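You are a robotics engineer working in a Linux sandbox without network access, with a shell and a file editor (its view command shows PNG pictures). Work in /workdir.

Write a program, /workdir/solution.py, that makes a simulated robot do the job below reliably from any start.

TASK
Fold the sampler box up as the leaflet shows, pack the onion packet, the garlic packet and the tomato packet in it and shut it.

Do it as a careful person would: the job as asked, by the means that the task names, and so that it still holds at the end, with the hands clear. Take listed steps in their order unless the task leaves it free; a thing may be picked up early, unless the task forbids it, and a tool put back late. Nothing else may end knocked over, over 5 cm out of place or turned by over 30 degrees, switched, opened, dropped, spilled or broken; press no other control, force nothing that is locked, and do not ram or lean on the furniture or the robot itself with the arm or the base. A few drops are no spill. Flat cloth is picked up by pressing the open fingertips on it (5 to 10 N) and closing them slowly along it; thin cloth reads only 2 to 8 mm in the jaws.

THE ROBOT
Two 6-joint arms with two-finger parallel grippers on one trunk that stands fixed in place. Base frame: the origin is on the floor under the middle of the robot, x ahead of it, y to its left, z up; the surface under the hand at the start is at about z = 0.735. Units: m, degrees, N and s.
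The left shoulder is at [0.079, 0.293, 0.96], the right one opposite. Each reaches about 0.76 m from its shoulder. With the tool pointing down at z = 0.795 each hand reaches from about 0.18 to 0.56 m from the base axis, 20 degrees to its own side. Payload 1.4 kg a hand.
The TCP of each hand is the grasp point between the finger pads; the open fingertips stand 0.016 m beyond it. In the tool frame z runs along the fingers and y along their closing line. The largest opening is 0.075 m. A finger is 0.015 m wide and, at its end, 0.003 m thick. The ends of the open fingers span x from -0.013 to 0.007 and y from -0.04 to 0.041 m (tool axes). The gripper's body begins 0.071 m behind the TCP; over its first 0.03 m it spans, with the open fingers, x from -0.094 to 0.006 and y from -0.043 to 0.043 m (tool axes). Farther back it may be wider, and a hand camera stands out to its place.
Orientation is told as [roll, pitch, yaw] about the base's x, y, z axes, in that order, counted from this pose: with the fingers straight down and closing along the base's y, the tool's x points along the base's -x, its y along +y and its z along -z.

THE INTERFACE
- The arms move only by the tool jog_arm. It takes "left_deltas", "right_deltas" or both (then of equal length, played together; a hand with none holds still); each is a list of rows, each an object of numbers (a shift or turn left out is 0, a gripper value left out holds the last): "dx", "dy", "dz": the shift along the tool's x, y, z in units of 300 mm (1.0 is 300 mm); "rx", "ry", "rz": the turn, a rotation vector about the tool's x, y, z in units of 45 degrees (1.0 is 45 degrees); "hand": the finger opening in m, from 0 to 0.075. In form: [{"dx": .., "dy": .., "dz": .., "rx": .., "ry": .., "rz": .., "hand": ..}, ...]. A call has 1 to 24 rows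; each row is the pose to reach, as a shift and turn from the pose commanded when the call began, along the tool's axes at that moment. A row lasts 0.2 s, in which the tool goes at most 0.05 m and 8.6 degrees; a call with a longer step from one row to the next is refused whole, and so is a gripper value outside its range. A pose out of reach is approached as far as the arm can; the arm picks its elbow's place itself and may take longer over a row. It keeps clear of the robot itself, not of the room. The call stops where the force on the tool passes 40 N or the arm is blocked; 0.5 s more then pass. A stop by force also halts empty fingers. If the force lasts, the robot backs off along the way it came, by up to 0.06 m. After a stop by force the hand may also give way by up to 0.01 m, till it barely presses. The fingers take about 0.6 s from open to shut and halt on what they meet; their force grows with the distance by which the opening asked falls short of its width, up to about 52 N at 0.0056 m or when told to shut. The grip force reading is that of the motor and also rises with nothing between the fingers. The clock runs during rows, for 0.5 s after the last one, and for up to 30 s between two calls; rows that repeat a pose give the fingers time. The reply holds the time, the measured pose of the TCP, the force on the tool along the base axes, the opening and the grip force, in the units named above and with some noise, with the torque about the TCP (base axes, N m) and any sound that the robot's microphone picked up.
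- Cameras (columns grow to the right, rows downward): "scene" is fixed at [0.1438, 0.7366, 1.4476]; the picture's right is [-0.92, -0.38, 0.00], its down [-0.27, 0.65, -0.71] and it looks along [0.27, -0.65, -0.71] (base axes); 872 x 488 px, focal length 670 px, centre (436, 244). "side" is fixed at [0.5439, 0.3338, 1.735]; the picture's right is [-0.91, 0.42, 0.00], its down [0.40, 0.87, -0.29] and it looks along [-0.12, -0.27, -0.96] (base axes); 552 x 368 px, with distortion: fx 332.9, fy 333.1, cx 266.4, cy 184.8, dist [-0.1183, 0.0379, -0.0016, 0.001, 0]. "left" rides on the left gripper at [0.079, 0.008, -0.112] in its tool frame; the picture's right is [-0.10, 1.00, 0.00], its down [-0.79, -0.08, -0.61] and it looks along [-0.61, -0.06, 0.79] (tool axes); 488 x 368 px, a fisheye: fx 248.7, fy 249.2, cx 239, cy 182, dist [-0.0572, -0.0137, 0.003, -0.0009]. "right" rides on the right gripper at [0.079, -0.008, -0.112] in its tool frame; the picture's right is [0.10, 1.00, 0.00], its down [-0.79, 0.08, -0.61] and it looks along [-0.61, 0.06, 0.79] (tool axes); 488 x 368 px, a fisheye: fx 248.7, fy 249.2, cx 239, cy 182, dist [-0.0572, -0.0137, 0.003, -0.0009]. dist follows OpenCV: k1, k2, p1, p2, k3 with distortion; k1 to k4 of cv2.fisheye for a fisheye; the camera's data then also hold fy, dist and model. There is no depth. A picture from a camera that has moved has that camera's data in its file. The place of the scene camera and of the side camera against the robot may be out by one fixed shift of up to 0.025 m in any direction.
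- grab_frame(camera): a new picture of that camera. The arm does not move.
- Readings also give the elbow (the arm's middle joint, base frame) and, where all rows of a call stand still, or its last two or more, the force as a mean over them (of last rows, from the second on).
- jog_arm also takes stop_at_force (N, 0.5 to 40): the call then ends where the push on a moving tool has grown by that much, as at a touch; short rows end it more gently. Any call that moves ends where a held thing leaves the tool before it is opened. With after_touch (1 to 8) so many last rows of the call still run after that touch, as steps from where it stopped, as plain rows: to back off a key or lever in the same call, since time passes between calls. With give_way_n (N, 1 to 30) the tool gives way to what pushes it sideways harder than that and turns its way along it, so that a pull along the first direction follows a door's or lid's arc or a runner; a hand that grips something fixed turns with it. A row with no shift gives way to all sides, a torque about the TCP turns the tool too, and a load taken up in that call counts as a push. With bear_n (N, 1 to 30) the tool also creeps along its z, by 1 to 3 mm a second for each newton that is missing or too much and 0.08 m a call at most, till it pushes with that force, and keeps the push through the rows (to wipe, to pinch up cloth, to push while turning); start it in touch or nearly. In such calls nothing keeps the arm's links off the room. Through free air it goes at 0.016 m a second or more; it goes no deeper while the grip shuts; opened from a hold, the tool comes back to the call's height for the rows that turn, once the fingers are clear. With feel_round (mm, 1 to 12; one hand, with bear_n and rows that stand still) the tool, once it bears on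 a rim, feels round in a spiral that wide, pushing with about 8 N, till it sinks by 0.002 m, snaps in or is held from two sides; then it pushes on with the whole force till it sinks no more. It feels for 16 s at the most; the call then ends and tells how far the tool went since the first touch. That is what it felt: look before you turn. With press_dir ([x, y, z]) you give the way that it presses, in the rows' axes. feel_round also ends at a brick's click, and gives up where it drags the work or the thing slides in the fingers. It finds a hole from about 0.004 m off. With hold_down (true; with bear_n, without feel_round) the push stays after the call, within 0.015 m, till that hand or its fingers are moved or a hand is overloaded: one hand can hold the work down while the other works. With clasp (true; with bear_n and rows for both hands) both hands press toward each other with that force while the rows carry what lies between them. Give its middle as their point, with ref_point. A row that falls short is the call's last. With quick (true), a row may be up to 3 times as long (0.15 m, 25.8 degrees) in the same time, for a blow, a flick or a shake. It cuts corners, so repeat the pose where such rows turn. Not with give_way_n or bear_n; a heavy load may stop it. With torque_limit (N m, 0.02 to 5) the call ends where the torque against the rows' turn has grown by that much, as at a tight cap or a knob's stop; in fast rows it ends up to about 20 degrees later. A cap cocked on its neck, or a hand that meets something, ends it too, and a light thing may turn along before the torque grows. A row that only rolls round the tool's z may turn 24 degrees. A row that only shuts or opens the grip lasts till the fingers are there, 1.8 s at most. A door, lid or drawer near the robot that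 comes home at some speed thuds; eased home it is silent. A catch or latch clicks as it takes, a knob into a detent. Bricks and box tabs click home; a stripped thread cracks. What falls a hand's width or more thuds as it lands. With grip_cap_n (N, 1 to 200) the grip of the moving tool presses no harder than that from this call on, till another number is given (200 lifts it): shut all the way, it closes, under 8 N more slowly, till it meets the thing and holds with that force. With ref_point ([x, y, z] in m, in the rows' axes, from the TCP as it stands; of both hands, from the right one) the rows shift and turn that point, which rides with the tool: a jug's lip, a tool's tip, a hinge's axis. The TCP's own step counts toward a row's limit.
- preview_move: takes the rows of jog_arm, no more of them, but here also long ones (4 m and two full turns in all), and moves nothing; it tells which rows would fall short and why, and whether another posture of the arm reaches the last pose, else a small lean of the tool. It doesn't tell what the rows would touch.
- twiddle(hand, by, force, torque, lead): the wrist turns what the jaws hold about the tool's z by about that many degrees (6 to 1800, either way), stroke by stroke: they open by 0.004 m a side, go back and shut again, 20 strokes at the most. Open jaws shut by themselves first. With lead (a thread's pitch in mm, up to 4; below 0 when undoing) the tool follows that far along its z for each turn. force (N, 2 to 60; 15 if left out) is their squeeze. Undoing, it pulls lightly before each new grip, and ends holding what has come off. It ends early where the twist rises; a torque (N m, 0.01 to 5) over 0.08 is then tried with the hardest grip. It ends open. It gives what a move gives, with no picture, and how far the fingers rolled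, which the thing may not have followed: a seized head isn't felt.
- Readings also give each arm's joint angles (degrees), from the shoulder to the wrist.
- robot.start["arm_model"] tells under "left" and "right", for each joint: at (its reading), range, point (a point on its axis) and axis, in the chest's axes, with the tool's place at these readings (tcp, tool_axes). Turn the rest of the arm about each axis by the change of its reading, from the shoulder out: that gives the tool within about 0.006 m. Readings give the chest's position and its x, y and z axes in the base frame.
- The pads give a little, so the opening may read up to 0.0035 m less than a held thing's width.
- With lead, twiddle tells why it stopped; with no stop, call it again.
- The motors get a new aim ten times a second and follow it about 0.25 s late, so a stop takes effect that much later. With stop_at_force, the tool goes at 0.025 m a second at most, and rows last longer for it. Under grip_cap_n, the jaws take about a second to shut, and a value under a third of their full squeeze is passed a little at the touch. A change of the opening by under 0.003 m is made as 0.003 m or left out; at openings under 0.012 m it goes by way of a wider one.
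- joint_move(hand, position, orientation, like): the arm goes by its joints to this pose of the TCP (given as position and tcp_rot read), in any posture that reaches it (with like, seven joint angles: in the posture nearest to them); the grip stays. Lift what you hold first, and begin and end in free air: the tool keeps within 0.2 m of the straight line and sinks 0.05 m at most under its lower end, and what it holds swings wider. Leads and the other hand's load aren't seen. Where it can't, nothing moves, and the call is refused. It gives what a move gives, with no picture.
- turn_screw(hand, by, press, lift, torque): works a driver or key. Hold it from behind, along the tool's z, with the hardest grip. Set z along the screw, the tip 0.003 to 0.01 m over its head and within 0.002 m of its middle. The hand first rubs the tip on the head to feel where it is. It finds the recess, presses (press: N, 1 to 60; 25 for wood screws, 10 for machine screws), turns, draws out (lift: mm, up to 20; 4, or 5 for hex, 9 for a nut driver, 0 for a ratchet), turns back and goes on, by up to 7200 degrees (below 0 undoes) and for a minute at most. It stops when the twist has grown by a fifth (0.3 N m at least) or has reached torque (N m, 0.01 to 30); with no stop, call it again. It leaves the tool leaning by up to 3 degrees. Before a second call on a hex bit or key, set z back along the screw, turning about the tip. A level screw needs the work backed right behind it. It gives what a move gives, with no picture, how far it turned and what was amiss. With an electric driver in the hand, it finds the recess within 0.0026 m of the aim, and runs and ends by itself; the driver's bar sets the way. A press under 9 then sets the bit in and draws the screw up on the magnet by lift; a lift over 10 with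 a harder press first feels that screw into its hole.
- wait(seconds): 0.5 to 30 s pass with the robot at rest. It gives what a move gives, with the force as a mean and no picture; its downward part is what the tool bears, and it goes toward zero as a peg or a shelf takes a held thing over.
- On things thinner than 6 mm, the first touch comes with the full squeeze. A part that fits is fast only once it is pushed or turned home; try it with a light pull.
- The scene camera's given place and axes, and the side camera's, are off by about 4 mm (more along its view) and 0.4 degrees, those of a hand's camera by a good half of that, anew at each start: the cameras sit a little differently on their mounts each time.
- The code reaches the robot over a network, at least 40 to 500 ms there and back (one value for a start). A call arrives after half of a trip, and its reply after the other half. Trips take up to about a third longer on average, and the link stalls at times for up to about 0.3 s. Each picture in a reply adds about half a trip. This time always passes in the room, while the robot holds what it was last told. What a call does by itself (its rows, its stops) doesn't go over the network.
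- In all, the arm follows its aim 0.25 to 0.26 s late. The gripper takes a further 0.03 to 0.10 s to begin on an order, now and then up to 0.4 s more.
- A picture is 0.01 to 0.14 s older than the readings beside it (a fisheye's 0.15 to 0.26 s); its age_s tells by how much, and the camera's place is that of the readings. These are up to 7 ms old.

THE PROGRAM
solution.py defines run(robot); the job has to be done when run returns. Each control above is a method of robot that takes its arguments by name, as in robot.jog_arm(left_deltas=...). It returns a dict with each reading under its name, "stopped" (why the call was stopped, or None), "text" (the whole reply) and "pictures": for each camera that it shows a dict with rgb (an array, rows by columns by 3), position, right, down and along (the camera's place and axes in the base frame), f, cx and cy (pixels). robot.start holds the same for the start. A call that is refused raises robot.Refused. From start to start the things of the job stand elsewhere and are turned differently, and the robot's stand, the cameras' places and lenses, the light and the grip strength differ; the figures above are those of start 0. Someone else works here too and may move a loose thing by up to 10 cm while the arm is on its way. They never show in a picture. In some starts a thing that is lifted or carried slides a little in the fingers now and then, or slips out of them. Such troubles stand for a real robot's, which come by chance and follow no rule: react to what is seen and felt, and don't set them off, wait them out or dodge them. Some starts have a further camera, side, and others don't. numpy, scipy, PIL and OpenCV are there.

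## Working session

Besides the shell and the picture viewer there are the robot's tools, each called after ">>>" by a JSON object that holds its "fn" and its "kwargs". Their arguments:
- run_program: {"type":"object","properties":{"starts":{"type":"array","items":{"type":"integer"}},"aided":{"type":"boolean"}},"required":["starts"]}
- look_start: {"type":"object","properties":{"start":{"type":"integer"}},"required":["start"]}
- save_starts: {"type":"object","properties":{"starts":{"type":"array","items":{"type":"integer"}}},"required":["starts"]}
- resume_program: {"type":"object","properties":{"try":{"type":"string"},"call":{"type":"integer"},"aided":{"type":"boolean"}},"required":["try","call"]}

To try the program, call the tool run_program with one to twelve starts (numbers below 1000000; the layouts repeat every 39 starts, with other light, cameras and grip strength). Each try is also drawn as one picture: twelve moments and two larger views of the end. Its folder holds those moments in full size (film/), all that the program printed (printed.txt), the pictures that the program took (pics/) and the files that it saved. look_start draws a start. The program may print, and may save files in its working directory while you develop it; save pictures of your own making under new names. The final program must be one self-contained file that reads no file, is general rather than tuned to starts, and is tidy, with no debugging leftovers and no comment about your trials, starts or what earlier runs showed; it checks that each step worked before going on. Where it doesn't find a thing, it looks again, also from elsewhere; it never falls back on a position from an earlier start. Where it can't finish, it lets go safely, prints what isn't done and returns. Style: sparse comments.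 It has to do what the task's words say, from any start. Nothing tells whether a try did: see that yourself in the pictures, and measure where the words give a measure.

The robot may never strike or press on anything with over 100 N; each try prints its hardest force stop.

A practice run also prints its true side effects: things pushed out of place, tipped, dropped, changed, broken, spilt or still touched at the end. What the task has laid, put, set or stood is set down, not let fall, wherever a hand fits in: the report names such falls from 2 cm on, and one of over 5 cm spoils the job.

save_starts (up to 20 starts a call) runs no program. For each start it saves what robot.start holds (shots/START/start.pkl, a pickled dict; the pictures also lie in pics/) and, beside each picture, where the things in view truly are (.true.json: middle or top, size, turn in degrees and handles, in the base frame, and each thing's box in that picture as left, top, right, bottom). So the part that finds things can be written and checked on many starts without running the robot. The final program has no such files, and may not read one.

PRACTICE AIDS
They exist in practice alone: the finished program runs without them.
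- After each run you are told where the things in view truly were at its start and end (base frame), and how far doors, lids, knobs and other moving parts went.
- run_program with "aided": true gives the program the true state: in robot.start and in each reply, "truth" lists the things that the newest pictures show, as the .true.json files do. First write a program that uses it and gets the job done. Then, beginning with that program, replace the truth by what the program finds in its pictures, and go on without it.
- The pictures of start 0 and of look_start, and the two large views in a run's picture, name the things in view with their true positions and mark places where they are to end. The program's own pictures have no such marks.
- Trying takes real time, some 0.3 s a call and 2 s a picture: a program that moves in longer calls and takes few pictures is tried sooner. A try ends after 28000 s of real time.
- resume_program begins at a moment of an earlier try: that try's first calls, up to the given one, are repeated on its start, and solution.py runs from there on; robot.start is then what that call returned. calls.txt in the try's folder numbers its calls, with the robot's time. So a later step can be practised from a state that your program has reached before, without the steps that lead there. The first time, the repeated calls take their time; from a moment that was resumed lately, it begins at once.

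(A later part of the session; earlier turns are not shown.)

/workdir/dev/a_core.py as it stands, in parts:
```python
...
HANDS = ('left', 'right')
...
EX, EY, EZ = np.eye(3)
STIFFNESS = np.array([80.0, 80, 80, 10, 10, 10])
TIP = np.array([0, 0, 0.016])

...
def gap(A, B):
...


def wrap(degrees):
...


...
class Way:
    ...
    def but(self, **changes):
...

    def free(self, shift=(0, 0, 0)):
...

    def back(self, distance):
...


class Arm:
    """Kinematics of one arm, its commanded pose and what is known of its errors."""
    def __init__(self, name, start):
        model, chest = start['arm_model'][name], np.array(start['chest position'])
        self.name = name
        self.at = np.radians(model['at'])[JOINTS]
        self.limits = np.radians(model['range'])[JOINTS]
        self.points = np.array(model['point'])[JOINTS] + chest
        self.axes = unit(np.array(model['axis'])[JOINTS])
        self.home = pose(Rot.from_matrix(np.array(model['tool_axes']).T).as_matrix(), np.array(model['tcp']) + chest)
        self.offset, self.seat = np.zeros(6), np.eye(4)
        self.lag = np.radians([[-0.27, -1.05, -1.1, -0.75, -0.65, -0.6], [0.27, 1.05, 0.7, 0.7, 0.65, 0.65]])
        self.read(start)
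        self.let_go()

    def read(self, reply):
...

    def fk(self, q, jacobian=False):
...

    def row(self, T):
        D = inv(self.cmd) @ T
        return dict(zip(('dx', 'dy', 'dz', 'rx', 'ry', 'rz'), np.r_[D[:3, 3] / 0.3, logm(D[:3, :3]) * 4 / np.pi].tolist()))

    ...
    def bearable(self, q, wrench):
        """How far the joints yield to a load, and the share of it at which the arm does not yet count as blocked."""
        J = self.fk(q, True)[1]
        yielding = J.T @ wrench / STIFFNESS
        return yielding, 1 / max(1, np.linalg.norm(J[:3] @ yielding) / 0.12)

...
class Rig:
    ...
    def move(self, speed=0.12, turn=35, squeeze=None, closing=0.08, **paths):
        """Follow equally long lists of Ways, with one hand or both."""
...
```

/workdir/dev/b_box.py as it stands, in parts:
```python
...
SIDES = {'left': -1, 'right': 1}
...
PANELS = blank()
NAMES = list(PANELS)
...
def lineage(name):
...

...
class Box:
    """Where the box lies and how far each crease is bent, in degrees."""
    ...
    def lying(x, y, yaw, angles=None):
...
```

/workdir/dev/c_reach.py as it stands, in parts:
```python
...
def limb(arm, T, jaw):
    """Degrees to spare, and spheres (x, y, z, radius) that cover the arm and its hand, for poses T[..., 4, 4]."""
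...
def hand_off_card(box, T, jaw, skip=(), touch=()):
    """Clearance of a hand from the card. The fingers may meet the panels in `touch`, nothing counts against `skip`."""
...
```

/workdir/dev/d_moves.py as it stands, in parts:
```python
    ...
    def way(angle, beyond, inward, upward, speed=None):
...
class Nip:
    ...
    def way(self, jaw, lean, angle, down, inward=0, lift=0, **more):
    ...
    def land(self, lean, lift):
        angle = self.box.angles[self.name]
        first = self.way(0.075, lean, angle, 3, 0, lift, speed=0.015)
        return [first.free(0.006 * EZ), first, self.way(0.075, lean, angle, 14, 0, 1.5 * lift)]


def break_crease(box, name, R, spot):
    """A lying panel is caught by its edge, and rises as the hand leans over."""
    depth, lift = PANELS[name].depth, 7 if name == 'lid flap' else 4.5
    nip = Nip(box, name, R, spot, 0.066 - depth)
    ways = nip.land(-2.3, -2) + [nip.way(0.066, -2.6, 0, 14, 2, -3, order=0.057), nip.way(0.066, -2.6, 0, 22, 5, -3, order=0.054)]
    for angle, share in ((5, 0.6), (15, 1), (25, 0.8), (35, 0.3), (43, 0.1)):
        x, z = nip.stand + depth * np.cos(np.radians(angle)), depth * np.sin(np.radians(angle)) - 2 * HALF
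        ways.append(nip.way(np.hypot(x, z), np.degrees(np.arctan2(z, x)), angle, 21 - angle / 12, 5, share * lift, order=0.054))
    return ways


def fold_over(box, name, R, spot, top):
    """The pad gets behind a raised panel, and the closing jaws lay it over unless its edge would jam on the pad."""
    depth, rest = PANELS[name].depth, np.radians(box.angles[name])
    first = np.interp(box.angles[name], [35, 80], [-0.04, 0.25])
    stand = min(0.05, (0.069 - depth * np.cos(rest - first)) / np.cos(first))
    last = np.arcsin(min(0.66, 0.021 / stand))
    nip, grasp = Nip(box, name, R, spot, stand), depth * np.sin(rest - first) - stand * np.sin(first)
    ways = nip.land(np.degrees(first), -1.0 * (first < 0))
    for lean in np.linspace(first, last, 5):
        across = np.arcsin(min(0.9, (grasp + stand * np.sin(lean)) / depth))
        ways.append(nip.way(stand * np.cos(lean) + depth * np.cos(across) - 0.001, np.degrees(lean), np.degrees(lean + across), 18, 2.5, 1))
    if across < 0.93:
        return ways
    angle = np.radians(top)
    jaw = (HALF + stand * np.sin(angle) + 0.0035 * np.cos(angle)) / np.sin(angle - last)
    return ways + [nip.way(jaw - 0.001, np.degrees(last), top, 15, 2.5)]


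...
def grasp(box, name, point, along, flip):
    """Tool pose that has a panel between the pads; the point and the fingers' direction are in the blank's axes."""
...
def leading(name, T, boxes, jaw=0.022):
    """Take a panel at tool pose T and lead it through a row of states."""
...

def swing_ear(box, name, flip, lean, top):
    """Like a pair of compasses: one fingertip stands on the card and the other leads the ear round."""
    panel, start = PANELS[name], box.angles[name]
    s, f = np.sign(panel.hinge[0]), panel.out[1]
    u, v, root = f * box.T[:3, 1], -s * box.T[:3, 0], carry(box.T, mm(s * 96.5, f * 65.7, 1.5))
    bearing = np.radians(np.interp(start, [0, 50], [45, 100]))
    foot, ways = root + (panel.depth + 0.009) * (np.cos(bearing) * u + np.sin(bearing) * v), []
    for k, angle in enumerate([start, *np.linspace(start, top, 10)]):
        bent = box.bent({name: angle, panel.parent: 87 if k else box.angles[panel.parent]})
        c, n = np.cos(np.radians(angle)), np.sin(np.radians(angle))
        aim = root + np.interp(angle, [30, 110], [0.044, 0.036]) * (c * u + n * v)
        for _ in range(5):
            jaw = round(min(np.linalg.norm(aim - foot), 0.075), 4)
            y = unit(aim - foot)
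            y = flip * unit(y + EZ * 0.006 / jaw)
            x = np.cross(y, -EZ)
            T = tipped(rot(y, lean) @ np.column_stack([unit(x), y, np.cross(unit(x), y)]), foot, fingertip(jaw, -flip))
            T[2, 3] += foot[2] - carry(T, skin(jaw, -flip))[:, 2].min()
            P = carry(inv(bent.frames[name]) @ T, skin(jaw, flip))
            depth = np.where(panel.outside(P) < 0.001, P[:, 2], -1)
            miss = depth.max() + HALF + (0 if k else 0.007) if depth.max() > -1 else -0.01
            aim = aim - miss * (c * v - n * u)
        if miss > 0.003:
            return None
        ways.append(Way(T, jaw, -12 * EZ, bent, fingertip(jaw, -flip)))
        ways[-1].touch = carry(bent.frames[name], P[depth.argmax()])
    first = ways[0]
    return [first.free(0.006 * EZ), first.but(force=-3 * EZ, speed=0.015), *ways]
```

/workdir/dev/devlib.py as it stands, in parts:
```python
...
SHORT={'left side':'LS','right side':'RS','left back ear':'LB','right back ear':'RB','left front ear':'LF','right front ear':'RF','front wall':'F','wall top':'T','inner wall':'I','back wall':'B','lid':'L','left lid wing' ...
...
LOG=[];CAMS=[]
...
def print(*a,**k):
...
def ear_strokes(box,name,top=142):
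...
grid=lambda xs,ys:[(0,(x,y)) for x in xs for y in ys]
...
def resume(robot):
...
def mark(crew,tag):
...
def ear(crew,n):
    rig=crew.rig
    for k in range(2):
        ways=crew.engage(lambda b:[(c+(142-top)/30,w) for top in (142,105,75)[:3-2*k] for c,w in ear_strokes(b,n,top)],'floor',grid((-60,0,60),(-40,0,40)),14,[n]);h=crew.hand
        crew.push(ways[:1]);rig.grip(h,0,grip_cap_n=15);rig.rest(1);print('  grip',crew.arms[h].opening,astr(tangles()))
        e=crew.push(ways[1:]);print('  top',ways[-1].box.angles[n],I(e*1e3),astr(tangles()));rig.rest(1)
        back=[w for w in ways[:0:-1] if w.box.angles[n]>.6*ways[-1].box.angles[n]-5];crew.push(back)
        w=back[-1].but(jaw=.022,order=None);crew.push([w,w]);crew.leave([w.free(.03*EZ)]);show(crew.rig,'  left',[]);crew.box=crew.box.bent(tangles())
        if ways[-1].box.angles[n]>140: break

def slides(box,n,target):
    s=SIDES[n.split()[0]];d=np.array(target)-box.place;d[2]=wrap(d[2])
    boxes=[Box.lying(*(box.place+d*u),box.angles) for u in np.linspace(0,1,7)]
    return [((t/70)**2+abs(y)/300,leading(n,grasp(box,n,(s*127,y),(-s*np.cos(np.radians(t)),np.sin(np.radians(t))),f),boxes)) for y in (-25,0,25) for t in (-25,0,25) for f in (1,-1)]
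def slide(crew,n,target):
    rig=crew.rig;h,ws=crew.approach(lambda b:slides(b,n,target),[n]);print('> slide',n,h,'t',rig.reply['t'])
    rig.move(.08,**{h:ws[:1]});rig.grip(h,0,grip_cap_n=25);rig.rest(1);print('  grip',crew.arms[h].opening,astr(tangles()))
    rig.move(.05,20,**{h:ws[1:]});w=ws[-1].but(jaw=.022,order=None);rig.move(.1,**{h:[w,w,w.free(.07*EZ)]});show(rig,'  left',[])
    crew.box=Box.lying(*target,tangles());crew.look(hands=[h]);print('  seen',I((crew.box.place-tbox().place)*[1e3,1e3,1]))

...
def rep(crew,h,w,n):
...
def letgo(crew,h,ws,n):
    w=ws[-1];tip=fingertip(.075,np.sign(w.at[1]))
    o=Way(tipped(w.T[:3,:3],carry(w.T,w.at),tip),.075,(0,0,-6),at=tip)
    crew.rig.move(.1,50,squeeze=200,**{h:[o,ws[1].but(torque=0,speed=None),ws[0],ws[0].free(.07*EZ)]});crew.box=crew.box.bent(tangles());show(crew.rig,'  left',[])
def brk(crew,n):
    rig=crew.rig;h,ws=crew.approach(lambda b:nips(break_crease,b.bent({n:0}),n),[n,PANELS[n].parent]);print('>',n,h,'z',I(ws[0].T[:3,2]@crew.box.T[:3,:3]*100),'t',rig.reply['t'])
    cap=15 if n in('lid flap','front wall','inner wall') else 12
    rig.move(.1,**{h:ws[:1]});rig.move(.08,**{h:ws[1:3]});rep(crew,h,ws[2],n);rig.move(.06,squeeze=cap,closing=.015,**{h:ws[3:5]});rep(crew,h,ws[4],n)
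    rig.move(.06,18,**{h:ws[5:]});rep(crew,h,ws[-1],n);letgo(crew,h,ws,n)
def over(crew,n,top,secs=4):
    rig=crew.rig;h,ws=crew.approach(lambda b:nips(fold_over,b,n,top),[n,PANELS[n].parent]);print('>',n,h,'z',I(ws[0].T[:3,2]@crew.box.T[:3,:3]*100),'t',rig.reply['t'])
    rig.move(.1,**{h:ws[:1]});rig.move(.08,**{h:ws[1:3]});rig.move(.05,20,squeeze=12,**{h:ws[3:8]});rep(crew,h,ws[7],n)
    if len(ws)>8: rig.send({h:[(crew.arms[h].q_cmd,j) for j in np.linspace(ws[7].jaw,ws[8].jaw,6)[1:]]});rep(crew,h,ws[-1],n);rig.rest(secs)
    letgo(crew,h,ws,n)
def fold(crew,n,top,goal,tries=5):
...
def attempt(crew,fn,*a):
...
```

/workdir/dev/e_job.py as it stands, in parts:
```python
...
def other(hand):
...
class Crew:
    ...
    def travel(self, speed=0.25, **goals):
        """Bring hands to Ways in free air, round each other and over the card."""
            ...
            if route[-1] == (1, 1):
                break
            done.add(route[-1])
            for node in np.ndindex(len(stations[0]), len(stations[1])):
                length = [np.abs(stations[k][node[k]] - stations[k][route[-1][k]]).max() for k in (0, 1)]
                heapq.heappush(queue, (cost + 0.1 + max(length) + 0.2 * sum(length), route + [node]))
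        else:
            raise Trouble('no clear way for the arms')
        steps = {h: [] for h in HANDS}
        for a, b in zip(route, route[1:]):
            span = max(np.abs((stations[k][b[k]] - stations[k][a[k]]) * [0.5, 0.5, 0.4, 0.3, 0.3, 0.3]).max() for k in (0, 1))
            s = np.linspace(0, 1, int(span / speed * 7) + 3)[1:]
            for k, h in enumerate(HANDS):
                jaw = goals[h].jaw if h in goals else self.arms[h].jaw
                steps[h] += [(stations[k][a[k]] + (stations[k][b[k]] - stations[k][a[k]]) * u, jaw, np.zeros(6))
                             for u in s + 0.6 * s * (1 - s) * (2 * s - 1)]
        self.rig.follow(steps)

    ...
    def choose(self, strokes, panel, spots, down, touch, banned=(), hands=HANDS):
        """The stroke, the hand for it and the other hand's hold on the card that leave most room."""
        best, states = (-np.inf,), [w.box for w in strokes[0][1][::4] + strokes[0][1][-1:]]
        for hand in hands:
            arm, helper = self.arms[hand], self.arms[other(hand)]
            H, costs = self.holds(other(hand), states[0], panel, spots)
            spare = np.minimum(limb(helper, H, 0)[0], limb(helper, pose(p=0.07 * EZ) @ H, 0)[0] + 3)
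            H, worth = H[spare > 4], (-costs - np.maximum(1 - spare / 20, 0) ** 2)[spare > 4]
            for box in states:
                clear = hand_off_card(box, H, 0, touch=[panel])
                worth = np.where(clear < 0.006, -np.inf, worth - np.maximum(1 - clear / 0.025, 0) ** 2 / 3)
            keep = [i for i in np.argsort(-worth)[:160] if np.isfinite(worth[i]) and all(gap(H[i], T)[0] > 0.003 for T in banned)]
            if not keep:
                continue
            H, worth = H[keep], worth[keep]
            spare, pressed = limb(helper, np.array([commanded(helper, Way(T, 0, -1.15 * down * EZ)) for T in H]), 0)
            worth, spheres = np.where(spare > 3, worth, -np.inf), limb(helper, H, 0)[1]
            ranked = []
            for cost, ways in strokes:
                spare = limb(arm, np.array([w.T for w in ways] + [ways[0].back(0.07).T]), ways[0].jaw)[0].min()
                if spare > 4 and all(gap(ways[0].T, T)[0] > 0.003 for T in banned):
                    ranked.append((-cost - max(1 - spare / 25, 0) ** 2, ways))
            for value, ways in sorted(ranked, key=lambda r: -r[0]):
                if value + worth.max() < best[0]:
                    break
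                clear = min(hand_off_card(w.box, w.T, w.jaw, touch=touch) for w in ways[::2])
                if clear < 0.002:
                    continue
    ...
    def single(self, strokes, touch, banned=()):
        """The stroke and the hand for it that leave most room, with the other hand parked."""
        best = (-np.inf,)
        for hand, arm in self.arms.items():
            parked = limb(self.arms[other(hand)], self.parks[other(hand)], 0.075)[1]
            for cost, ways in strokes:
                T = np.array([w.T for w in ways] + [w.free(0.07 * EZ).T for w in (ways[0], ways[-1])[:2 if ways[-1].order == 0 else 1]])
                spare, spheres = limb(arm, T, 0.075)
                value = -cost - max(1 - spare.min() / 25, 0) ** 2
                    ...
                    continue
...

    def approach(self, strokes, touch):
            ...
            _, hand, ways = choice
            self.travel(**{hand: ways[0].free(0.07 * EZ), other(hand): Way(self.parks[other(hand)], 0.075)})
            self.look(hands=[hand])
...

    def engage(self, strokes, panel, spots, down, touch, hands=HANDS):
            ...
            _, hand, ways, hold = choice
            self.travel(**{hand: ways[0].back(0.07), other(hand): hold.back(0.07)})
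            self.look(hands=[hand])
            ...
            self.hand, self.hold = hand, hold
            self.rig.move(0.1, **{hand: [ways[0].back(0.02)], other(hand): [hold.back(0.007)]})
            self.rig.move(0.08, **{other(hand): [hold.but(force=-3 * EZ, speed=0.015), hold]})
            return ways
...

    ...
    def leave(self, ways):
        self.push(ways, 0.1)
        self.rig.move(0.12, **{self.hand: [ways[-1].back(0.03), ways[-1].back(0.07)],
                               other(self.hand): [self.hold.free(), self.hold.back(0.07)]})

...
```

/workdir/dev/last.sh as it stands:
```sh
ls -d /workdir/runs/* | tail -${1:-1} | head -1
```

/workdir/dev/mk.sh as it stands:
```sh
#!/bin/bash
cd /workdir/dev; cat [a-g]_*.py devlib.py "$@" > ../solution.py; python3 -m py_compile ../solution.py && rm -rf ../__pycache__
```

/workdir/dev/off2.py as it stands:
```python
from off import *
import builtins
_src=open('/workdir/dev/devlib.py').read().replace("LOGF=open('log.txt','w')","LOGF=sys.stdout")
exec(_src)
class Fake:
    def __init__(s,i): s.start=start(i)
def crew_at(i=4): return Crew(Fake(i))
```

```bash
cd /workdir/dev; python3 t7.py 50 56 left;  python3 t7.py 64 72 left; python3 t7.py 103 109 left; python3 t7.py 117 124 left; python3 t7.py 139 145 left
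```

```text
50.5 l F -9,5,1 w 0,0,0 tool 496,133,829 e 1,-2,1 q 27,57,57,69,89,-69 qe [ 0.1 -0.1  0.  -0.4 -0.4  0.3] way 1,1,-1,-1,-1,-1 jaw 75 375,141,-5 
52.5 l F 1,1,2 w 0,0,0 tool 494,132,759 e -2,-1,1 q 27,62,63,58,89,-69 qe [ 0.  -0.4  0.6 -0.2 -0.4  0.2] way 1,1,1,-1,-1,-1 jaw 75 375,141,-5 
54.6 l F -8,4,18 w 0,0,-14 tool 494,132,756 e -1,-1,3 q 27,62,63,57,89,-69 qe [-0.  -0.7  0.4  0.1 -0.6  0.2] way 1,1,1,-1,-1,-1 jaw 74 375,141,-5 
64.3 l F 10,-5,-1 w 0,0,0 tool 489,135,822 e -1,1,-7 q 27,56,59,68,89,-69 qe [-0.1  0.5  0.6 -0.6 -0.1 -0.1] way 1,-1,1,-1,-1,1 jaw 74 377,138,-4 
66.4 l F 0,0,2 w 0,0,0 tool 492,130,761 e -1,-1,2 q 27,62,63,58,89,-68 qe [ 0.1 -0.4  0.2  0.2 -0.1  0.1] way 1,1,1,-1,-1,1 jaw 74 377,138,-4 
68.3 l F 3,-2,20 w 0,0,-14 tool 493,129,756 e 0,-2,4 q 27,62,63,57,89,-68 qe [ 0.2 -0.6  0.2  0.   0.   0.6] way 1,1,1,-1,-1,1 jaw 74 377,138,-4 
103.5 l F 4,-3,-1 w 0,0,0 tool 258,147,828 e -2,0,-1 q 47,11,130,38,92,-48 qe [ 0.3  0.1  0.1  0.  -0.   0.5] way 1,-1,1,-1,1,1 jaw 75 378,133,-4 
105.5 l F -2,1,7 w 0,0,0 tool 261,146,757 e -8,4,-2 q 47,25,133,22,92,-48 qe [0.5 0.3 0.5 0.8 0.  0.8] way -1,1,1,-1,1,1 jaw 75 378,133,-4 
107.5 l F -4,-1,23 w 0,0,-14 tool 259,145,755 e -9,4,3 q 47,26,133,22,92,-48 qe [ 0.5 -0.6  0.3  2.  -0.3  0.9] way -1,1,1,-1,1,1 jaw 75 378,133,-4 
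117.2 l F 2,-3,-1 w 0,0,0 tool 272,145,830 e -1,1,0 q 40,6,134,31,82,-55 qe [ 0.3 -0.2  0.3 -0.   0.4  0.2] way -1,-1,1,-1,-1,-1 jaw 75 378,133,-4 
119.3 l F -1,0,4 w 0,0,0 tool 271,145,760 e -3,2,1 q 40,19,139,14,82,-55 qe [ 0.1 -0.3 -0.   1.1 -0.1 -0.1] way -1,1,1,-1,-1,-1 jaw 75 378,133,-4 
121.3 l F -4,2,24 w 0,0,-14 tool 269,145,755 e -6,2,1 q 40,20,140,13,82,-55 qe [ 0.2 -0.6  0.3  1.3 -0.2  0. ] way -1,1,1,-1,-1,-1 jaw 75 378,133,-4 
139.3 l F 4,-2,-1 w 0,0,0 tool 279,143,829 e -1,0,0 q 21,4,142,29,79,106 qe [ 0.1 -0.   0.   0.2  0.1 -0.1] way -1,-1,1,-1,1,1 jaw 75 382,134,-3 
141.4 l F -1,0,2 w 0,0,0 tool 278,145,756 e -6,1,-3 q 21,21,147,8,79,107 qe [ 0.4  0.3  0.8 -0.5  0.1  0.3] way -1,1,1,-1,1,1 jaw 75 383,134,-3 
143.4 l F -3,2,24 w 0,0,-14 tool 276,146,754 e -9,1,0 q 21,21,147,8,79,107 qe [ 0.1 -0.5  0.7  1.3 -0.4  0.3] way -1,1,1,-1,1,1 jaw 75 383,134,-3 
```

```bash
cd /workdir/dev; python3 - <<'E'
s=open('a_core.py').read()
s=s.replace('''        self.lag = np.radians([[-0.27, -1.05, -1.1, -0.75, -0.65, -0.6], [0.27, 1.05, 0.7, 0.7, 0.65, 0.65]])
''','''        self.lag = LAG.copy()
''').replace('''TIP = np.array''','''LAG = np.radians([[-0.27, -1.05, -1.1, -0.75, -0.65, -0.6], [0.27, 1.05, 0.7, 0.7, 0.65, 0.65]])
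TIP = np.array''')
s=s.replace('''    def row(self, T):''','''    def learn(self):
        """At rest in free air, each joint's error shows how it lags here in the direction it last went."""
        self.lag = np.clip(self.lag + (np.outer([-1, 1], self.way) > 0.9) * (self.q_goal - self.q), LAG - 0.02, LAG + 0.02)

    def row(self, T):''')
open('a_core.py','w').write(s)
s=open('e_job.py').read()
s=s.replace("        steps = {h: [] for h in HANDS}\n        for a, b in zip(route","        steps = {h: [] for h in HANDS}\n        for arm in self.arms.values():\n            arm.lag = LAG.copy()\n        for a, b in zip(route")
s=s.replace("[w.free(0.07 * EZ).T for w in (ways[0], ways[-1])[:2 if ways[-1].order == 0 else 1]])","[w.free(0.06 * EZ).T for w in (ways[0], ways[-1])[:2 if ways[-1].order == 0 else 1]])").replace("{hand: ways[0].free(0.07 * EZ), other","{hand: ways[0].free(0.06 * EZ), other")
s=s.replace('''            self.rig.move(0.1, **{hand: [ways[0].back(0.02)], other(hand): [hold.back(0.007)]})
''','''            self.rig.move(0.1, **{hand: [ways[0].free(0.04 * EZ)], other(hand): [hold.free(0.012 * EZ)]})
            for arm in self.arms.values():
                arm.learn()
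''').replace("self.travel(**{hand: ways[0].back(0.07), other(hand): hold.back(0.07)})","self.travel(**{hand: ways[0].free(0.06 * EZ), other(hand): hold.free(0.06 * EZ)})").replace("[ways[0].back(0.07).T]","[ways[0].free(0.06 * EZ).T]")
s=s.replace("{self.hand: [ways[-1].back(0.03), ways[-1].back(0.07)],\n                               other(self.hand): [self.hold.free(), self.hold.back(0.07)]}","{self.hand: [ways[-1].free(0.015 * EZ), ways[-1].free(0.03 * EZ)],\n                               other(self.hand): [self.hold.free(), self.hold.free(0.06 * EZ)]}")
s=s.replace("clear = hand_off_card(box, H, 0, touch=[panel])","clear = hand_off_card(box, H, 0, touch=[n for n in NAMES if max(abs(box.angles.get(m, 0)) for m in lineage(n)) < 3])")
open('e_job.py','w').write(s)
s=open('d_moves.py').read()
s=s[:s.index('\n\ndef swing_ear')]
s=s.replace("return [first.free(0.006 * EZ), first,","return [first.free(0.014 * EZ), first,")
s=s.replace("""        ways.append(nip.way(stand * np.cos(lean) + depth * np.cos(across) - 0.001, np.degrees(lean), np.degrees(lean + across), 18, 2.5, 1))""","""        jaw = stand * np.cos(lean) + depth * np.cos(across)
        ways.append(nip.way(jaw, np.degrees(lean), np.degrees(lean + across), 18, 2.5, 1, order=jaw - 0.006))""")
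open('d_moves.py','w').write(s)
s=open('devlib.py').read()
s=s[:s.index('\nFLAT=')]+'\n'
s=s.replace("rig.move(.1,**{h:ws[:1]});rig.move(.08,**{h:ws[1:3]});","rig.move(.1,**{h:ws[:1]});crew.arms[h].learn();rig.move(.08,**{h:ws[1:3]});")
s=s.replace("rig.move(.05,20,squeeze=12,**{h:ws[3:8]});rep(crew,h,ws[7],n)","rep(crew,h,ws[2],n);rig.move(.05,20,squeeze=8,closing=.03,**{h:ws[3:8]});rep(crew,h,ws[7],n)")
s=s.replace("np.linspace(ws[7].jaw,ws[8].jaw,6)[1:]]})","np.linspace(ws[7].grip,ws[8].jaw,5)[1:]]},grip_cap_n=12)")
s=s.replace("'floor',grid((-60,0,60),(-40,0,40)),14,[n])","'floor',grid((-60,0,60),(-140,-90,-35,35,95,150,215)),14,[n])")
i=s.index('def slides');j=s.index('def slide(')
s=s[:i]+'''def slides(box,n,target):
    s=SIDES[n.split()[0]];d=np.array(target)-box.place;d[2]=wrap(d[2]);out=[]
    for a in (85,100):
        boxes=[Box.lying(*(box.place+d*u),{**box.angles,n:a}) for u in np.linspace(0,1,7)]
        out+=[((t/70)**2+abs(y)/300+(a-85)/100,leading(n,grasp(boxes[0],n,(s*129,y),(-s*np.cos(np.radians(t)),np.sin(np.radians(t))),f),boxes,.04)) for y in (-25,0,25) for t in (-25,0,25) for f in (1,-1)]
    return out
'''+s[j:]
s=s.replace("w=ws[-1].but(jaw=.022,order=None);rig.move(.1,**{h:[w,w,w.free(.07*EZ)]})","w=ws[-1].but(jaw=.04,order=None);rig.move(.1,**{h:[w,w,w.free(.06*EZ)]})").replace("ws[0].free(.07*EZ)]})","ws[0].free(.06*EZ)]})")
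open('devlib.py','w').write(s)
E
cat > x4.py <<'E'
def main(robot):
    crew=resume(robot)
    fold(crew,'right side',138,70)
    attempt(crew,slide,'right side',(.40,.15,-20))
    fold(crew,'left side',138,70);mark(crew,'sides')
    for n in NAMES:
        if 'ear' in n and crew.box.angles[PANELS[n].parent]>60: attempt(crew,ear,n)
    mark(crew,'ears')
E
./mk.sh x4.py s11_survey.py
```

```text
(no output)
```

>>> {"fn": "resume_program", "kwargs": {"try": "runs/032_start11", "call": 25, "aided": true}}

```text
start 11: the program ran to its end; ended at 124 s after 43 calls; force stops 0; side effects: none; picture: runs/036_start11/film.png
truly, at the start (base frame, m): sampler box middle [0.375, 0.141, 0.736], turned -5.0 degrees; onion packet middle [0.541, -0.25, 0.751], turned 141.0 degrees; sampler box inside top [0.375, 0.142, 0.738], turned -5.0 degrees; garlic packet middle [0.47, -0.198, 0.751], turned 144.0 degrees; tomato packet middle [0.398, -0.147, 0.751], turned 147.0 degrees; sampler box front wall middle [0.367, 0.048, 0.736], turned to -0.0 degrees (shut 90.0, open 0.0); sampler box left side middle [0.255, 0.151, 0.736], turned to 0.0 degrees (shut 90.0, open 0.0); sampler box left front ear middle [0.247, 0.056, 0.736], turned to -0.0 degrees (shut 90.0, open 0.0); sampler box wall top middle [0.365, 0.021, 0.736], turned to -0.0 degrees (shut 90.0, open 0.0); sampler box inner wall middle [0.362, -0.005, 0.736], turned to 0.0 degrees (shut 90.0, open 0.0); sampler box back wall middle [0.382, 0.233, 0.736], turned to -0.0 degrees (shut 90.0, open 0.0); sampler box left back ear middle [0.263, 0.242, 0.736], turned to 0.0 degrees (shut 90.0, open 0.0); sampler box right side middle [0.494, 0.131, 0.736], turned to 0.0 degrees (shut 90.0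, open 0.0); sampler box right front ear middle [0.486, 0.036, 0.736], turned to -0.0 degrees (shut 90.0, open 0.0); sampler box right back ear middle [0.502, 0.223, 0.736], turned to 0.0 degrees (shut 90.0, open 0.0); sampler box lid middle [0.39, 0.32, 0.736], turned to -0.0 degrees (shut 90.0, open 0.0)
truly, at the end (base frame, m): sampler box middle [0.406, 0.143, 0.737], turned -19.0 degrees; onion packet middle [0.541, -0.25, 0.751], turned 141.0 degrees; sampler box inside top [0.407, 0.145, 0.738], turned -19.0 degrees; garlic packet middle [0.47, -0.198, 0.751], turned 144.0 degrees; tomato packet middle [0.398, -0.147, 0.751], turned 147.0 degrees; sampler box right side middle [0.501, 0.111, 0.76], turned to 79.2 degrees (shut 90.0, open 0.0); sampler box right back ear middle [0.532, 0.198, 0.76], turned to -0.4 degrees (shut 90.0, open 0.0); sampler box right front ear middle [0.471, 0.021, 0.76], turned to -0.4 degrees (shut 90.0, open 0.0); sampler box back wall middle [0.436, 0.231, 0.737], turned to -0.0 degrees (shut 90.0, open 0.0); sampler box front wall middle [0.376, 0.056, 0.737], turned to 0.0 degrees (shut 90.0, open 0.0); sampler box wall top middle [0.367, 0.03, 0.737], turned to -0.0 degrees (shut 90.0, open 0.0); sampler box inner wall middle [0.359, 0.005, 0.737], turned to -0.0 degrees (shut 90.0, open 0.0); sampler box right lid wing middle [0.569, 0.281, 0.737], turned to 0.1 degrees (shut 90.0, open 0.0); sampler box lid middle [0.464, 0.314, 0.737], turned to -0.0 degrees (shut 90.0, open 0.0); sampler box left side middle [0.292, 0.182, 0.737], turned to 0.2 degrees (shut 90.0, open 0.0); sampler box left back ear middle [0.322, 0.269, 0.737], turned to 0.2 degrees (shut 90.0, open 0.0)
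truly, parts that move: sampler box front wall turns from 90 (shut) to 0 (open) degrees: -0 at the start, -0 to 0.2 on the way, 0 at the end; sampler box left side turns from 90 (shut) to 0 (open) degrees: 0 at the start, 0 to 0.2 on the way, 0.2 at the end; sampler box left front ear turns from 90 (shut) to 0 (open) degrees: -0 at the start, -0 to 0.2 on the way, 0.2 at the end; sampler box wall top turns from 90 (shut) to 0 (open) degrees: -0 at the start, -0 to -0 on the way, -0 at the end; sampler box inner wall turns from 90 (shut) to 0 (open) degrees: 0 at the start, 0 to 0 on the way, -0 at the end; sampler box back wall turns from 90 (shut) to 0 (open) degrees: -0 at the start, -0 to 0.1 on the way, -0 at the end; sampler box left back ear turns from 90 (shut) to 0 (open) degrees: 0 at the start, 0 to 0.2 on the way, 0.2 at the end; sampler box right side turns from 90 (shut) to 0 (open) degrees: 0 at the start, 0 to 137.4 on the way, 79.2 at the end
```

```bash
cd /workdir/dev; cat $(./last.sh)/log.txt
```

```text
> right side left z -4,0,-100 t 50.5
   0 jaw 74.5/75.0 0.0 e 0,-4,5 F -3,-10,19 lag 60 
   0 jaw 59.0/66.0 8.4 e 2,3,2 F 1,7,19 lag 82 
   43 jaw 53.0/60.8 0.1 e 2,-1,0 F 0,7,13 lag 102 RS10
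  left RS10 | 371,141,736,-5,0
> right side left z -4,0,-100 t 64.6
   10 jaw 74.5/75.0 0.0 e 3,-1,3 F -1,0,19 lag 58 RS10
! over ('right side', 138) stopped in row 15 (left hand): the arm was blocked; the commanded pose is now the measured RS65
> right side left z -4,0,-100 t 83.8
   32 jaw 74.2/75.0 0.0 e 2,0,3 F 0,-1,18 lag 54 RS32
   105 jaw 37.0/43.2 0.1 e 3,-3,-2 F 0,2,20 lag 122 RS112
   138 jaw 17.3/18.3 4.7 e 2,1,-2 F 1,2,18 lag 116 RS137
  left RS79 | 368,140,737,-5,0
> slide right side left t 112.1
  grip 0.0025 RS85
  left RS79 | 406,143,737,-19,0
eback (most recent call last):
  File "solution.py", line 1228, in run
    try: main(robot)
         ~~~~^^^^^^^
  File "solution.py", line 1333, in main
    attempt(crew,slide,'right side',(.40,.15,-20))
    ~~~~~~~^^^^^^^^^^^^^^^^^^^^^^^^^^^^^^^^^^^^^^^
  File "solution.py", line 1327, in attempt
    try: fn(crew,*a)
         ~~^^^^^^^^^
  File "solution.py", line 1282, in slide
    crew.box=Box.lying(*target,tangles());crew.look(hands=[h]);print('  seen',I((crew.box.place-tbox().place)*[1e3,1e3,1]))
             ~~~~~~~~~^^^^^^^^^^^^^^^^^^^
  File "solution.py", line 479, in lying
    return Box(pose(rot(EZ, yaw), (x, y, TABLE + HALF)), angles)
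  File "solution.py", line 474, in __init__
    self.frames[name] = self.frames[p.parent] @ about(p.hinge, p.axis, self.angles[name])
                                                                       ~~~~~~~~~~~^^^^^^
KeyError: 'lid flap'
```

```bash
cd /workdir/dev; cat > t10.py <<'E'
from off import *
rows=[]
for d in sorted(glob.glob('/workdir/runs/03[0-9]*')+glob.glob('/workdir/runs/02[6-9]*')):
    try: st,LOG,CAMS=pickle.load(open(d+'/log.pkl','rb'))
    except Exception: continue
    arms={h:Arm(h,st) for h in HANDS}
    for e in LOG:
        for h in HANDS:
            a=e['arms'][h];fk=arms[h].fk;l,la=gap(fk(a['q']),fk(a['qc']));s=e['r']['stopped'] or ''
            if ('blocked' in s and h in s) or (l>.112 and not s): print(d[-11:],e['r']['t'],h[0],'lag %.0f %.0f'%(l*1e3,la),'w %.0f F %.0f'%(np.linalg.norm(a['w'][:3]),np.linalg.norm(e['r'].get(h+'_mean force',e['r'][h+'_force']))),s[11:17],'BLOCK' if s else '')
E
python3 t10.py | awk '/BLOCK/ || NR%3==0' | head -40
```

```text
/026_start4 66.0 r lag 126 20 w 22 F 24  
/026_start4 77.8 r lag 114 17 w 22 F 26  
/026_start4 86.5 r lag 125 20 w 22 F 25  
/027_start4 61.5 r lag 127 21 w 22 F 25  
/027_start4 67.0 r lag 128 21 w 22 F 25  
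/027_start4 72.2 r lag 118 20 w 22 F 21  
/027_start4 78.5 r lag 127 21 w 22 F 27  
/027_start4 83.7 r lag 127 21 w 22 F 25  
/028_start4 94.3 l lag 145 22 w 27 F 28  
/028_start4 96.1 l lag 158 24 w 27 F 28 row 1  BLOCK
/028_start4 108.5 l lag 160 23 w 27 F 5 row 14 BLOCK
/029_start4 203.0 l lag 116 18 w 21 F 18  
/031_start4 232.9 r lag 112 17 w 20 F 19  
/031_start4 241.4 r lag 113 17 w 20 F 19  
/031_start4 250.0 r lag 113 18 w 20 F 18  
032_start11 125.3 l lag 121 22 w 22 F 20  
032_start11 129.4 l lag 153 29 w 21 F 18 row 5  BLOCK
033_start11 116.9 l lag 124 22 w 18 F 19  
034_start11 89.5 l lag 115 22 w 18 F 20  
035_start11 85.3 l lag 125 23 w 18 F 21  
036_start11 73.2 l lag 127 23 w 18 F 1 row 15 BLOCK
036_start11 99.0 l lag 115 22 w 18 F 16  
```

```bash
cd /workdir/dev; sed -i 's/crew.box=Box.lying(\*target,tangles());/crew.box=Box.lying(*target,crew.box.angles).bent(tangles());/' devlib.py; sed -i 's|@ yielding) / 0.12)|@ yielding) / 0.095)|' a_core.py; sed -i 's/nip.land(-2.3, -2) + \[nip.way(0.066, -2.6, 0, 14, 2, -3, order=0.057), nip.way(0.066, -2.6, 0, 22, 5, -3/nip.land(-2.3, -3.3) + [nip.way(0.066, -2.6, 0, 14, 2, -5, order=0.057), nip.way(0.066, -2.6, 0, 22, 5, -4/; s/first = self.way(0.075, lean, angle, 3, 0, lift, speed/first = self.way(0.075, lean, angle, 3, 0, 0.4 * lift, speed/' d_moves.py; ./mk.sh x4.py s11_survey.py
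```

```text
(no output)
```

>>> {"fn": "resume_program", "kwargs": {"try": "runs/032_start11", "call": 25, "aided": true}}

```text
start 11: the program ran to its end; ended at 274 s after 119 calls; force stops 0; side effects: none; picture: runs/037_start11/film.png
truly, at the start (base frame, m): sampler box middle [0.375, 0.141, 0.736], turned -5.0 degrees; onion packet middle [0.541, -0.25, 0.751], turned 141.0 degrees; sampler box inside top [0.375, 0.142, 0.738], turned -5.0 degrees; garlic packet middle [0.47, -0.198, 0.751], turned 144.0 degrees; tomato packet middle [0.398, -0.147, 0.751], turned 147.0 degrees; sampler box front wall middle [0.367, 0.048, 0.736], turned to -0.0 degrees (shut 90.0, open 0.0); sampler box left side middle [0.255, 0.151, 0.736], turned to 0.0 degrees (shut 90.0, open 0.0); sampler box left front ear middle [0.247, 0.056, 0.736], turned to -0.0 degrees (shut 90.0, open 0.0); sampler box wall top middle [0.365, 0.021, 0.736], turned to -0.0 degrees (shut 90.0, open 0.0); sampler box inner wall middle [0.362, -0.005, 0.736], turned to 0.0 degrees (shut 90.0, open 0.0); sampler box back wall middle [0.382, 0.233, 0.736], turned to -0.0 degrees (shut 90.0, open 0.0); sampler box left back ear middle [0.263, 0.242, 0.736], turned to 0.0 degrees (shut 90.0, open 0.0); sampler box right side middle [0.494, 0.131, 0.736], turned to 0.0 degrees (shut 90.0, open 0.0); sampler box right front ear middle [0.486, 0.036, 0.736], turned to -0.0 degrees (shut 90.0, open 0.0); sampler box right back ear middle [0.502, 0.223, 0.736], turned to 0.0 degrees (shut 90.0, open 0.0); sampler box lid middle [0.39, 0.32, 0.736], turned to -0.0 degrees (shut 90.0, open 0.0)
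truly, at the end (base frame, m): sampler box middle [0.414, 0.145, 0.737], turned -18.0 degrees; onion packet middle [0.541, -0.25, 0.751], turned 141.0 degrees; sampler box inside top [0.415, 0.147, 0.738], turned -18.0 degrees; garlic packet middle [0.47, -0.198, 0.751], turned 144.0 degrees; tomato packet middle [0.398, -0.147, 0.751], turned 147.0 degrees; sampler box left front ear middle [0.32, 0.1, 0.767], turned to 77.5 degrees (shut 90.0, open 0.0); sampler box right front ear middle [0.468, 0.035, 0.764], turned to 39.0 degrees (shut 90.0, open 0.0); sampler box right side middle [0.512, 0.113, 0.759], turned to 74.3 degrees (shut 90.0, open 0.0); sampler box wall top middle [0.377, 0.032, 0.737], turned to -0.3 degrees (shut 90.0, open 0.0); sampler box inner wall middle [0.369, 0.006, 0.737], turned to 0.5 degrees (shut 90.0, open 0.0); sampler box front wall middle [0.385, 0.057, 0.737], turned to 0.6 degrees (shut 90.0, open 0.0); sampler box left side middle [0.316, 0.177, 0.759], turned to 74.1 degrees (shut 90.0, open 0.0); sampler box right back ear middle [0.54, 0.201, 0.759], turned to 0.0 degrees (shut 90.0, open 0.0); sampler box back wall middle [0.443, 0.234, 0.737], turned to -0.1 degrees (shut 90.0, open 0.0); sampler box left back ear middle [0.362, 0.237, 0.766], turned to 77.6 degrees (shut 90.0, open 0.0); sampler box right lid wing middle [0.575, 0.286, 0.737], turned to 0.3 degrees (shut 90.0, open 0.0)
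truly, parts that move: sampler box front wall turns from 90 (shut) to 0 (open) degrees: -0 at the start, -1.7 to 1.2 on the way, 0.6 at the end; sampler box left side turns from 90 (shut) to 0 (open) degrees: 0 at the start, 0 to 129.6 on the way, 74.1 at the end; sampler box left front ear turns from 90 (shut) to 0 (open) degrees: -0 at the start, -1 to 140.6 on the way, 77.5 at the end; sampler box wall top turns from 90 (shut) to 0 (open) degrees: -0 at the start, -0.4 to 0.4 on the way, -0.3 at the end; sampler box inner wall turns from 90 (shut) to 0 (open) degrees: 0 at the start, 0 to 0.9 on the way, 0.5 at the end; sampler box back wall turns from 90 (shut) to 0 (open) degrees: -0 at the start, -3.3 to 0.6 on the way, -0.1 at the end; sampler box left back ear turns from 90 (shut) to 0 (open) degrees: 0 at the start, -0.2 to 141 on the way, 77.6 at the end; sampler box right side turns from 90 (shut) to 0 (open) degrees: 0 at the start, 0 to 129.3 on the way, 74.3 at the end
```

```bash
cd /workdir/dev; cat $(./last.sh)/log.txt
```

```text
> right side left z -4,0,-100 t 50.6
   0 jaw 74.5/75.0 0.0 e 0,-2,4 F -2,-7,18 lag 62 
   0 jaw 61.7/66.0 11.8 e 2,2,2 F 1,8,20 lag 84 
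   43 jaw 55.3/60.8 0.0 e 3,4,2 F 2,7,10 lag 85 RS9
  left RS9 | 374,140,736,-5,0
> right side left z -4,0,-100 t 64.7
   9 jaw 74.7/75.0 0.0 e 2,0,3 F 1,2,19 lag 60 RS9
   74 jaw 51.0/56.7 0.1 e 4,1,0 F 0,5,11 lag 92 RS59
  left RS26 | 375,138,736,-5,0
> right side left z -4,0,-100 t 77.6
   26 jaw 75.0/75.0 0.0 e 3,1,3 F -1,-4,18 lag 57 RS25
   104 jaw 36.2/42.3 0.0 e 3,1,-1 F 0,2,15 lag 100 RS106
   138 jaw 16.3/16.6 0.1 e 4,4,0 F 0,3,14 lag 93 RS129
  left RS74 | 381,135,736,-4,0
> slide right side left t 104.9
  grip 0.0025 RS85
  left RS74 | 404,148,737,-19,0
  seen 2,5,0
> left side left z 4,0,-100 t 121.6
   0 jaw 74.7/75.0 0.1 e -2,5,0 F 0,2,17 lag 34 
   0 jaw 63.5/66.0 8.1 e -1,5,0 F 0,11,24 lag 26 
   43 jaw 56.0/60.8 5.4 e -2,6,1 F 0,11,17 lag 79 LS42
  left LS16 RS74 | 404,148,736,-19,0
> left side left z 4,0,-100 t 135.6
   16 jaw 74.7/75.0 0.0 e -1,8,0 F 1,0,17 lag 38 LS16
! over ('left side', 138) stopped in row 15 (left hand): the held thing left the tool; the commanded pose is now the LS49 RS74
> left side left z 4,-21,-98 t 150.4
   34 jaw 74.7/75.0 0.1 e 0,10,0 F 2,2,22 lag 44 LS34
   105 jaw 37.5/43.9 0.1 e 0,8,1 F 0,10,19 lag 87 LS107
   138 jaw 19.0/18.9 0.0 e 1,8,2 F 0,7,18 lag 79 LS130
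  left LS76 RS74 | 414,146,736,-19,0
mark sides t 173.9
> left front ear left z 5,0,-100 x 0,100,0 hold 60,-140,6 err 6,-2,0 t 188.3
  grip 0.0025 LS87 RS74
  top 142.0 0,1,-2 LS86 RS74 LF140
  left LS75 RS74 LF78 | 413,146,737,-18,0
> left back ear left z 5,0,-100 x 0,-100,0 hold 60,-140,4 err 5,4,0 t 220.4
  grip 0.0025 LS87 RS74 LF78 F-2
  top 142.0 3,-5,2 LS86 RS74 LB141 LF78
  left LS74 RS74 LB78 LF78 | 413,146,737,-18,0
> right front ear right z -5,50,-86 x -3,-87,-50 hold 60,150,2 err 5,3,0 t 250.6
  grip 0.0025 LS74 RS85 LB78 LF78 F1 B-3 L2
  top 75.0 -1,-1,5 LS74 RS86 LB78 LF78 RF75 F1
  left LS74 RS74 LB78 LF78 RF39 | 414,145,737,-18,0
! ear ('right front ear',) right hand out of reach, approached as far as the arm can: row 13 (row 13: the arm would m LS74 RS74 LB78 LF78 RF39
File "solution.py", line 1328, in attempt
    except Trouble as e: print('!',fn.__name__,a,str(e)[:90],astr(tangles()));crew.recover();crew.box=crew.box.bent(tangles())
                                                                              ~~~~~~~~~~~~^^
  File "solution.py", line 1193, in recover
    self.rig.jump(h, shifted(arm.tool, 0.01 * EZ))
    ~~~~~~~~~~~~~^^^^^^^^^^^^^^^^^^^^^^^^^^^^^^^^^
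  File "solution.py", line 242, in jump
    self.take(self.robot.joint_move(hand=hand, position=cmd[:3, 3].tolist(), orientation=angles.tolist()))
              ~~~~~~~~~~~~~~~~~~~~~^^^^^^^^^^^^^^^^^^^^^^^^^^^^^^^^^^^^^^^^^^^^^^^^^^^^^^^^^^^^^^^^^^^^^^
    return self._answer()
           ~~~~~~~~~~~~^^
Refused: it found no way there; nothing moved
```

```bash
cd /workdir/dev; cp $(./last.sh)/state_sides.py s11_sides.py; grep -n "173.9" $(./last.sh)/calls.txt; tail -8 $(./last.sh)/calls.txt; python3 - <<'E'
from off import *
import subprocess
d=subprocess.getoutput('./last.sh')
st,LOG,CAMS=pickle.load(open(d+'/log.pkl','rb'))
for e in LOG[-3:]: print('\n'.join(l for l in e['r']['text'].splitlines() if 'position' in l or 'reach' in l or 'rot' in l or 'angles' in l))
E
python3 t7.py 121 127 left;python3 t7.py 135 140 left; python3 t7.py 150 155 left
```

```text
94:94 173.9 s jog_arm
136 255.8 s wait
137 260.0 s jog_arm
138 261.6 s wait
139 263.8 s jog_arm
140 265.4 s jog_arm
141 266.6 s jog_arm
142 268.6 s jog_arm
143 273.4 s jog_arm
left_position: [0.5128, 0.2651, 0.7508]
left_tcp_rot: [0.6, -3.5, -4.3]
left_joint angles: [4.6, 60.7, 0.0, 65.3, 50.5, 90.6, 0.3]
right_position: [0.4524, 0.0441, 0.7989]
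right_tcp_rot: [0.5, -28.5, 25.5]
right_joint angles: [42.4, 48.6, 0.0, 79.3, 24.5, 97.5, 14.9]
chest position: [-0.0004, -0.0001, 0.9599]
left_position: [0.5176, 0.2648, 0.8063]
left_tcp_rot: [0.6, -4.8, -4.2]
left_joint angles: [4.6, 55.6, 0.0, 61.9, 57.7, 90.7, 0.4]
right_position: [0.4518, 0.0433, 0.8272]
right_tcp_rot: [0.6, -28.2, 25.5]
right_joint angles: [42.3, 46.0, 0.0, 77.0, 29.7, 97.3, 14.9]
chest position: [-0.0001, -0.0, 0.9599]
left_position: [0.4689, 0.0742, 0.8862]
left_tcp_rot: [4.3, -9.5, 22.1]
left_joint angles: [28.4, 53.3, 0.0, 47.5, 76.5, 100.1, 50.6]
right_position: [0.3372, 0.0442, 0.8819]
right_tcp_rot: [-28.1, -7.5, 81.6]
right_joint angles: [61.8, 34.2, 0.0, 86.8, 42.1, 113.8, -21.5]
right hand out of reach, approached as far as the arm can: row 13 (row 13: the arm would meet the other arm; short by 0.003 m and 2.0 degrees)
chest position: [-0.0001, -0.0, 0.9599]
121.6 l F 4,-3,-1 w 0,0,0 tool 295,187,826 e -1,-3,-1 q 17,8,135,36,90,87 qe [ 0.6  0.2 -0.   0.  -0.1  0.6] way -1,-1,1,-1,-1,-1 jaw 75 404,148,-19 
123.7 l F 0,0,3 w 0,0,0 tool 297,186,764 e -4,-2,-2 q 17,20,139,20,90,87 qe [ 0.6  0.6  0.1  0.2 -0.1  0.5] way 1,1,1,-1,-1,0 jaw 75 404,148,-19 
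126.3 l F -2,1,17 w 0,0,-14 tool 296,187,753 e -5,0,1 q 17,22,140,17,90,87 qe [ 0.5 -0.6  0.6  0.4  0.2  0.4] way 1,1,1,-1,-1,0 jaw 75 404,148,-19 
135.6 l F -4,0,0 w 0,0,0 tool 306,184,824 e 0,-1,-3 q 17,10,133,35,90,86 qe [ 0.   0.6  0.1 -0.6 -0.4 -0.3] way 0,1,-1,1,-1,0 jaw 75 404,148,-19 
137.5 l F -1,0,2 w 0,0,0 tool 301,185,763 e -3,-1,-4 q 17,21,138,20,90,86 qe [ 0.   0.8  0.3 -0.5 -0.5 -0.1] way 0,1,1,-1,-1,-1 jaw 75 404,148,-19 
150.4 l F 4,-2,-1 w 0,0,0 tool 300,160,827 e -3,2,-1 q 15,12,133,34,78,85 qe [-0.1 -0.6  1.  -0.6  0.2 -0.2] way -1,-1,1,-1,-1,-1 jaw 75 414,146,-19 
152.7 l F -1,1,3 w 0,0,0 tool 314,155,766 e -1,1,-2 q 16,26,133,20,78,86 qe [-0.   0.2  0.3 -0.5  0.1 -0. ] way 0,1,-1,-1,-1,1 jaw 75 414,146,-19 
```

```bash
cd /workdir/dev; python3 - <<'E'
from off2 import *
import subprocess
d=subprocess.getoutput('./last.sh')
st,LOG,CAMS=pickle.load(open(d+'/log.pkl','rb'))
crew=crew_at(11);e=LOG[-1]
S=[limb(a,a.fk(e['arms'][h]['q']),e['r'][h+'_opening'])[1] for h,a in crew.arms.items()]
D=np.linalg.norm(S[0][:,None,:3]-S[1][None,:,:3],axis=-1)-S[0][:,None,3]-S[1][None,:,3]
for k in np.argsort(D.ravel())[:4]: print(np.unravel_index(k,D.shape),D.ravel()[k])
sp=grid((-60,0,60),(-140,-90,-35,35,95,150,215))
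for place in ((.38,.05,-20),(.36,.05,-40),(.38,.1,10),(.36,.0,-60),(.36,.2,-20),(.34,.12,-30)):
  print(place,end=' ')
  for n,a in (('right front ear',39),('right back ear',0),('right back ear',39)):
    b=Box.lying(*place,{**dict.fromkeys(NAMES[1:],0.),'left side':75,'right side':75,'left front ear':78,'left back ear':78,n:a})
    r=crew.choose(ear_strokes(b,n,148),'floor',sp,14,[n]);print(SHORT[n],a,'%.1f'%r[0],r[1:2],end=' | ')
  print()
E
```

```text
(np.int64(3), np.int64(8)) 0.0032703887150478325
(np.int64(2), np.int64(8)) 0.006566217125838089
(np.int64(18), np.int64(10)) 0.017654348364021053
(np.int64(4), np.int64(8)) 0.03136884414387946
(0.38, 0.05, -20) RF 39 -inf () | RB 0 -0.6 ('left',) | RB 39 -0.4 ('left',) | 
(0.36, 0.05, -40) RF 39 -inf () | RB 0 -inf () | RB 39 -0.4 ('left',) | 
(0.38, 0.1, 10) RF 39 -1.6 ('left',) | RB 0 -0.4 ('left',) | RB 39 -0.4 ('left',) | 
(0.36, 0.0, -60) RF 39 -inf () | RB 0 -inf () | RB 39 -inf () | 
(0.36, 0.2, -20) RF 39 -inf () | RB 0 -0.7 ('left',) | RB 39 -0.4 ('left',) | 
(0.34, 0.12, -30) RF 39 -inf () | RB 0 -0.6 ('left',) | RB 39 -0.4 ('left',) | 
```

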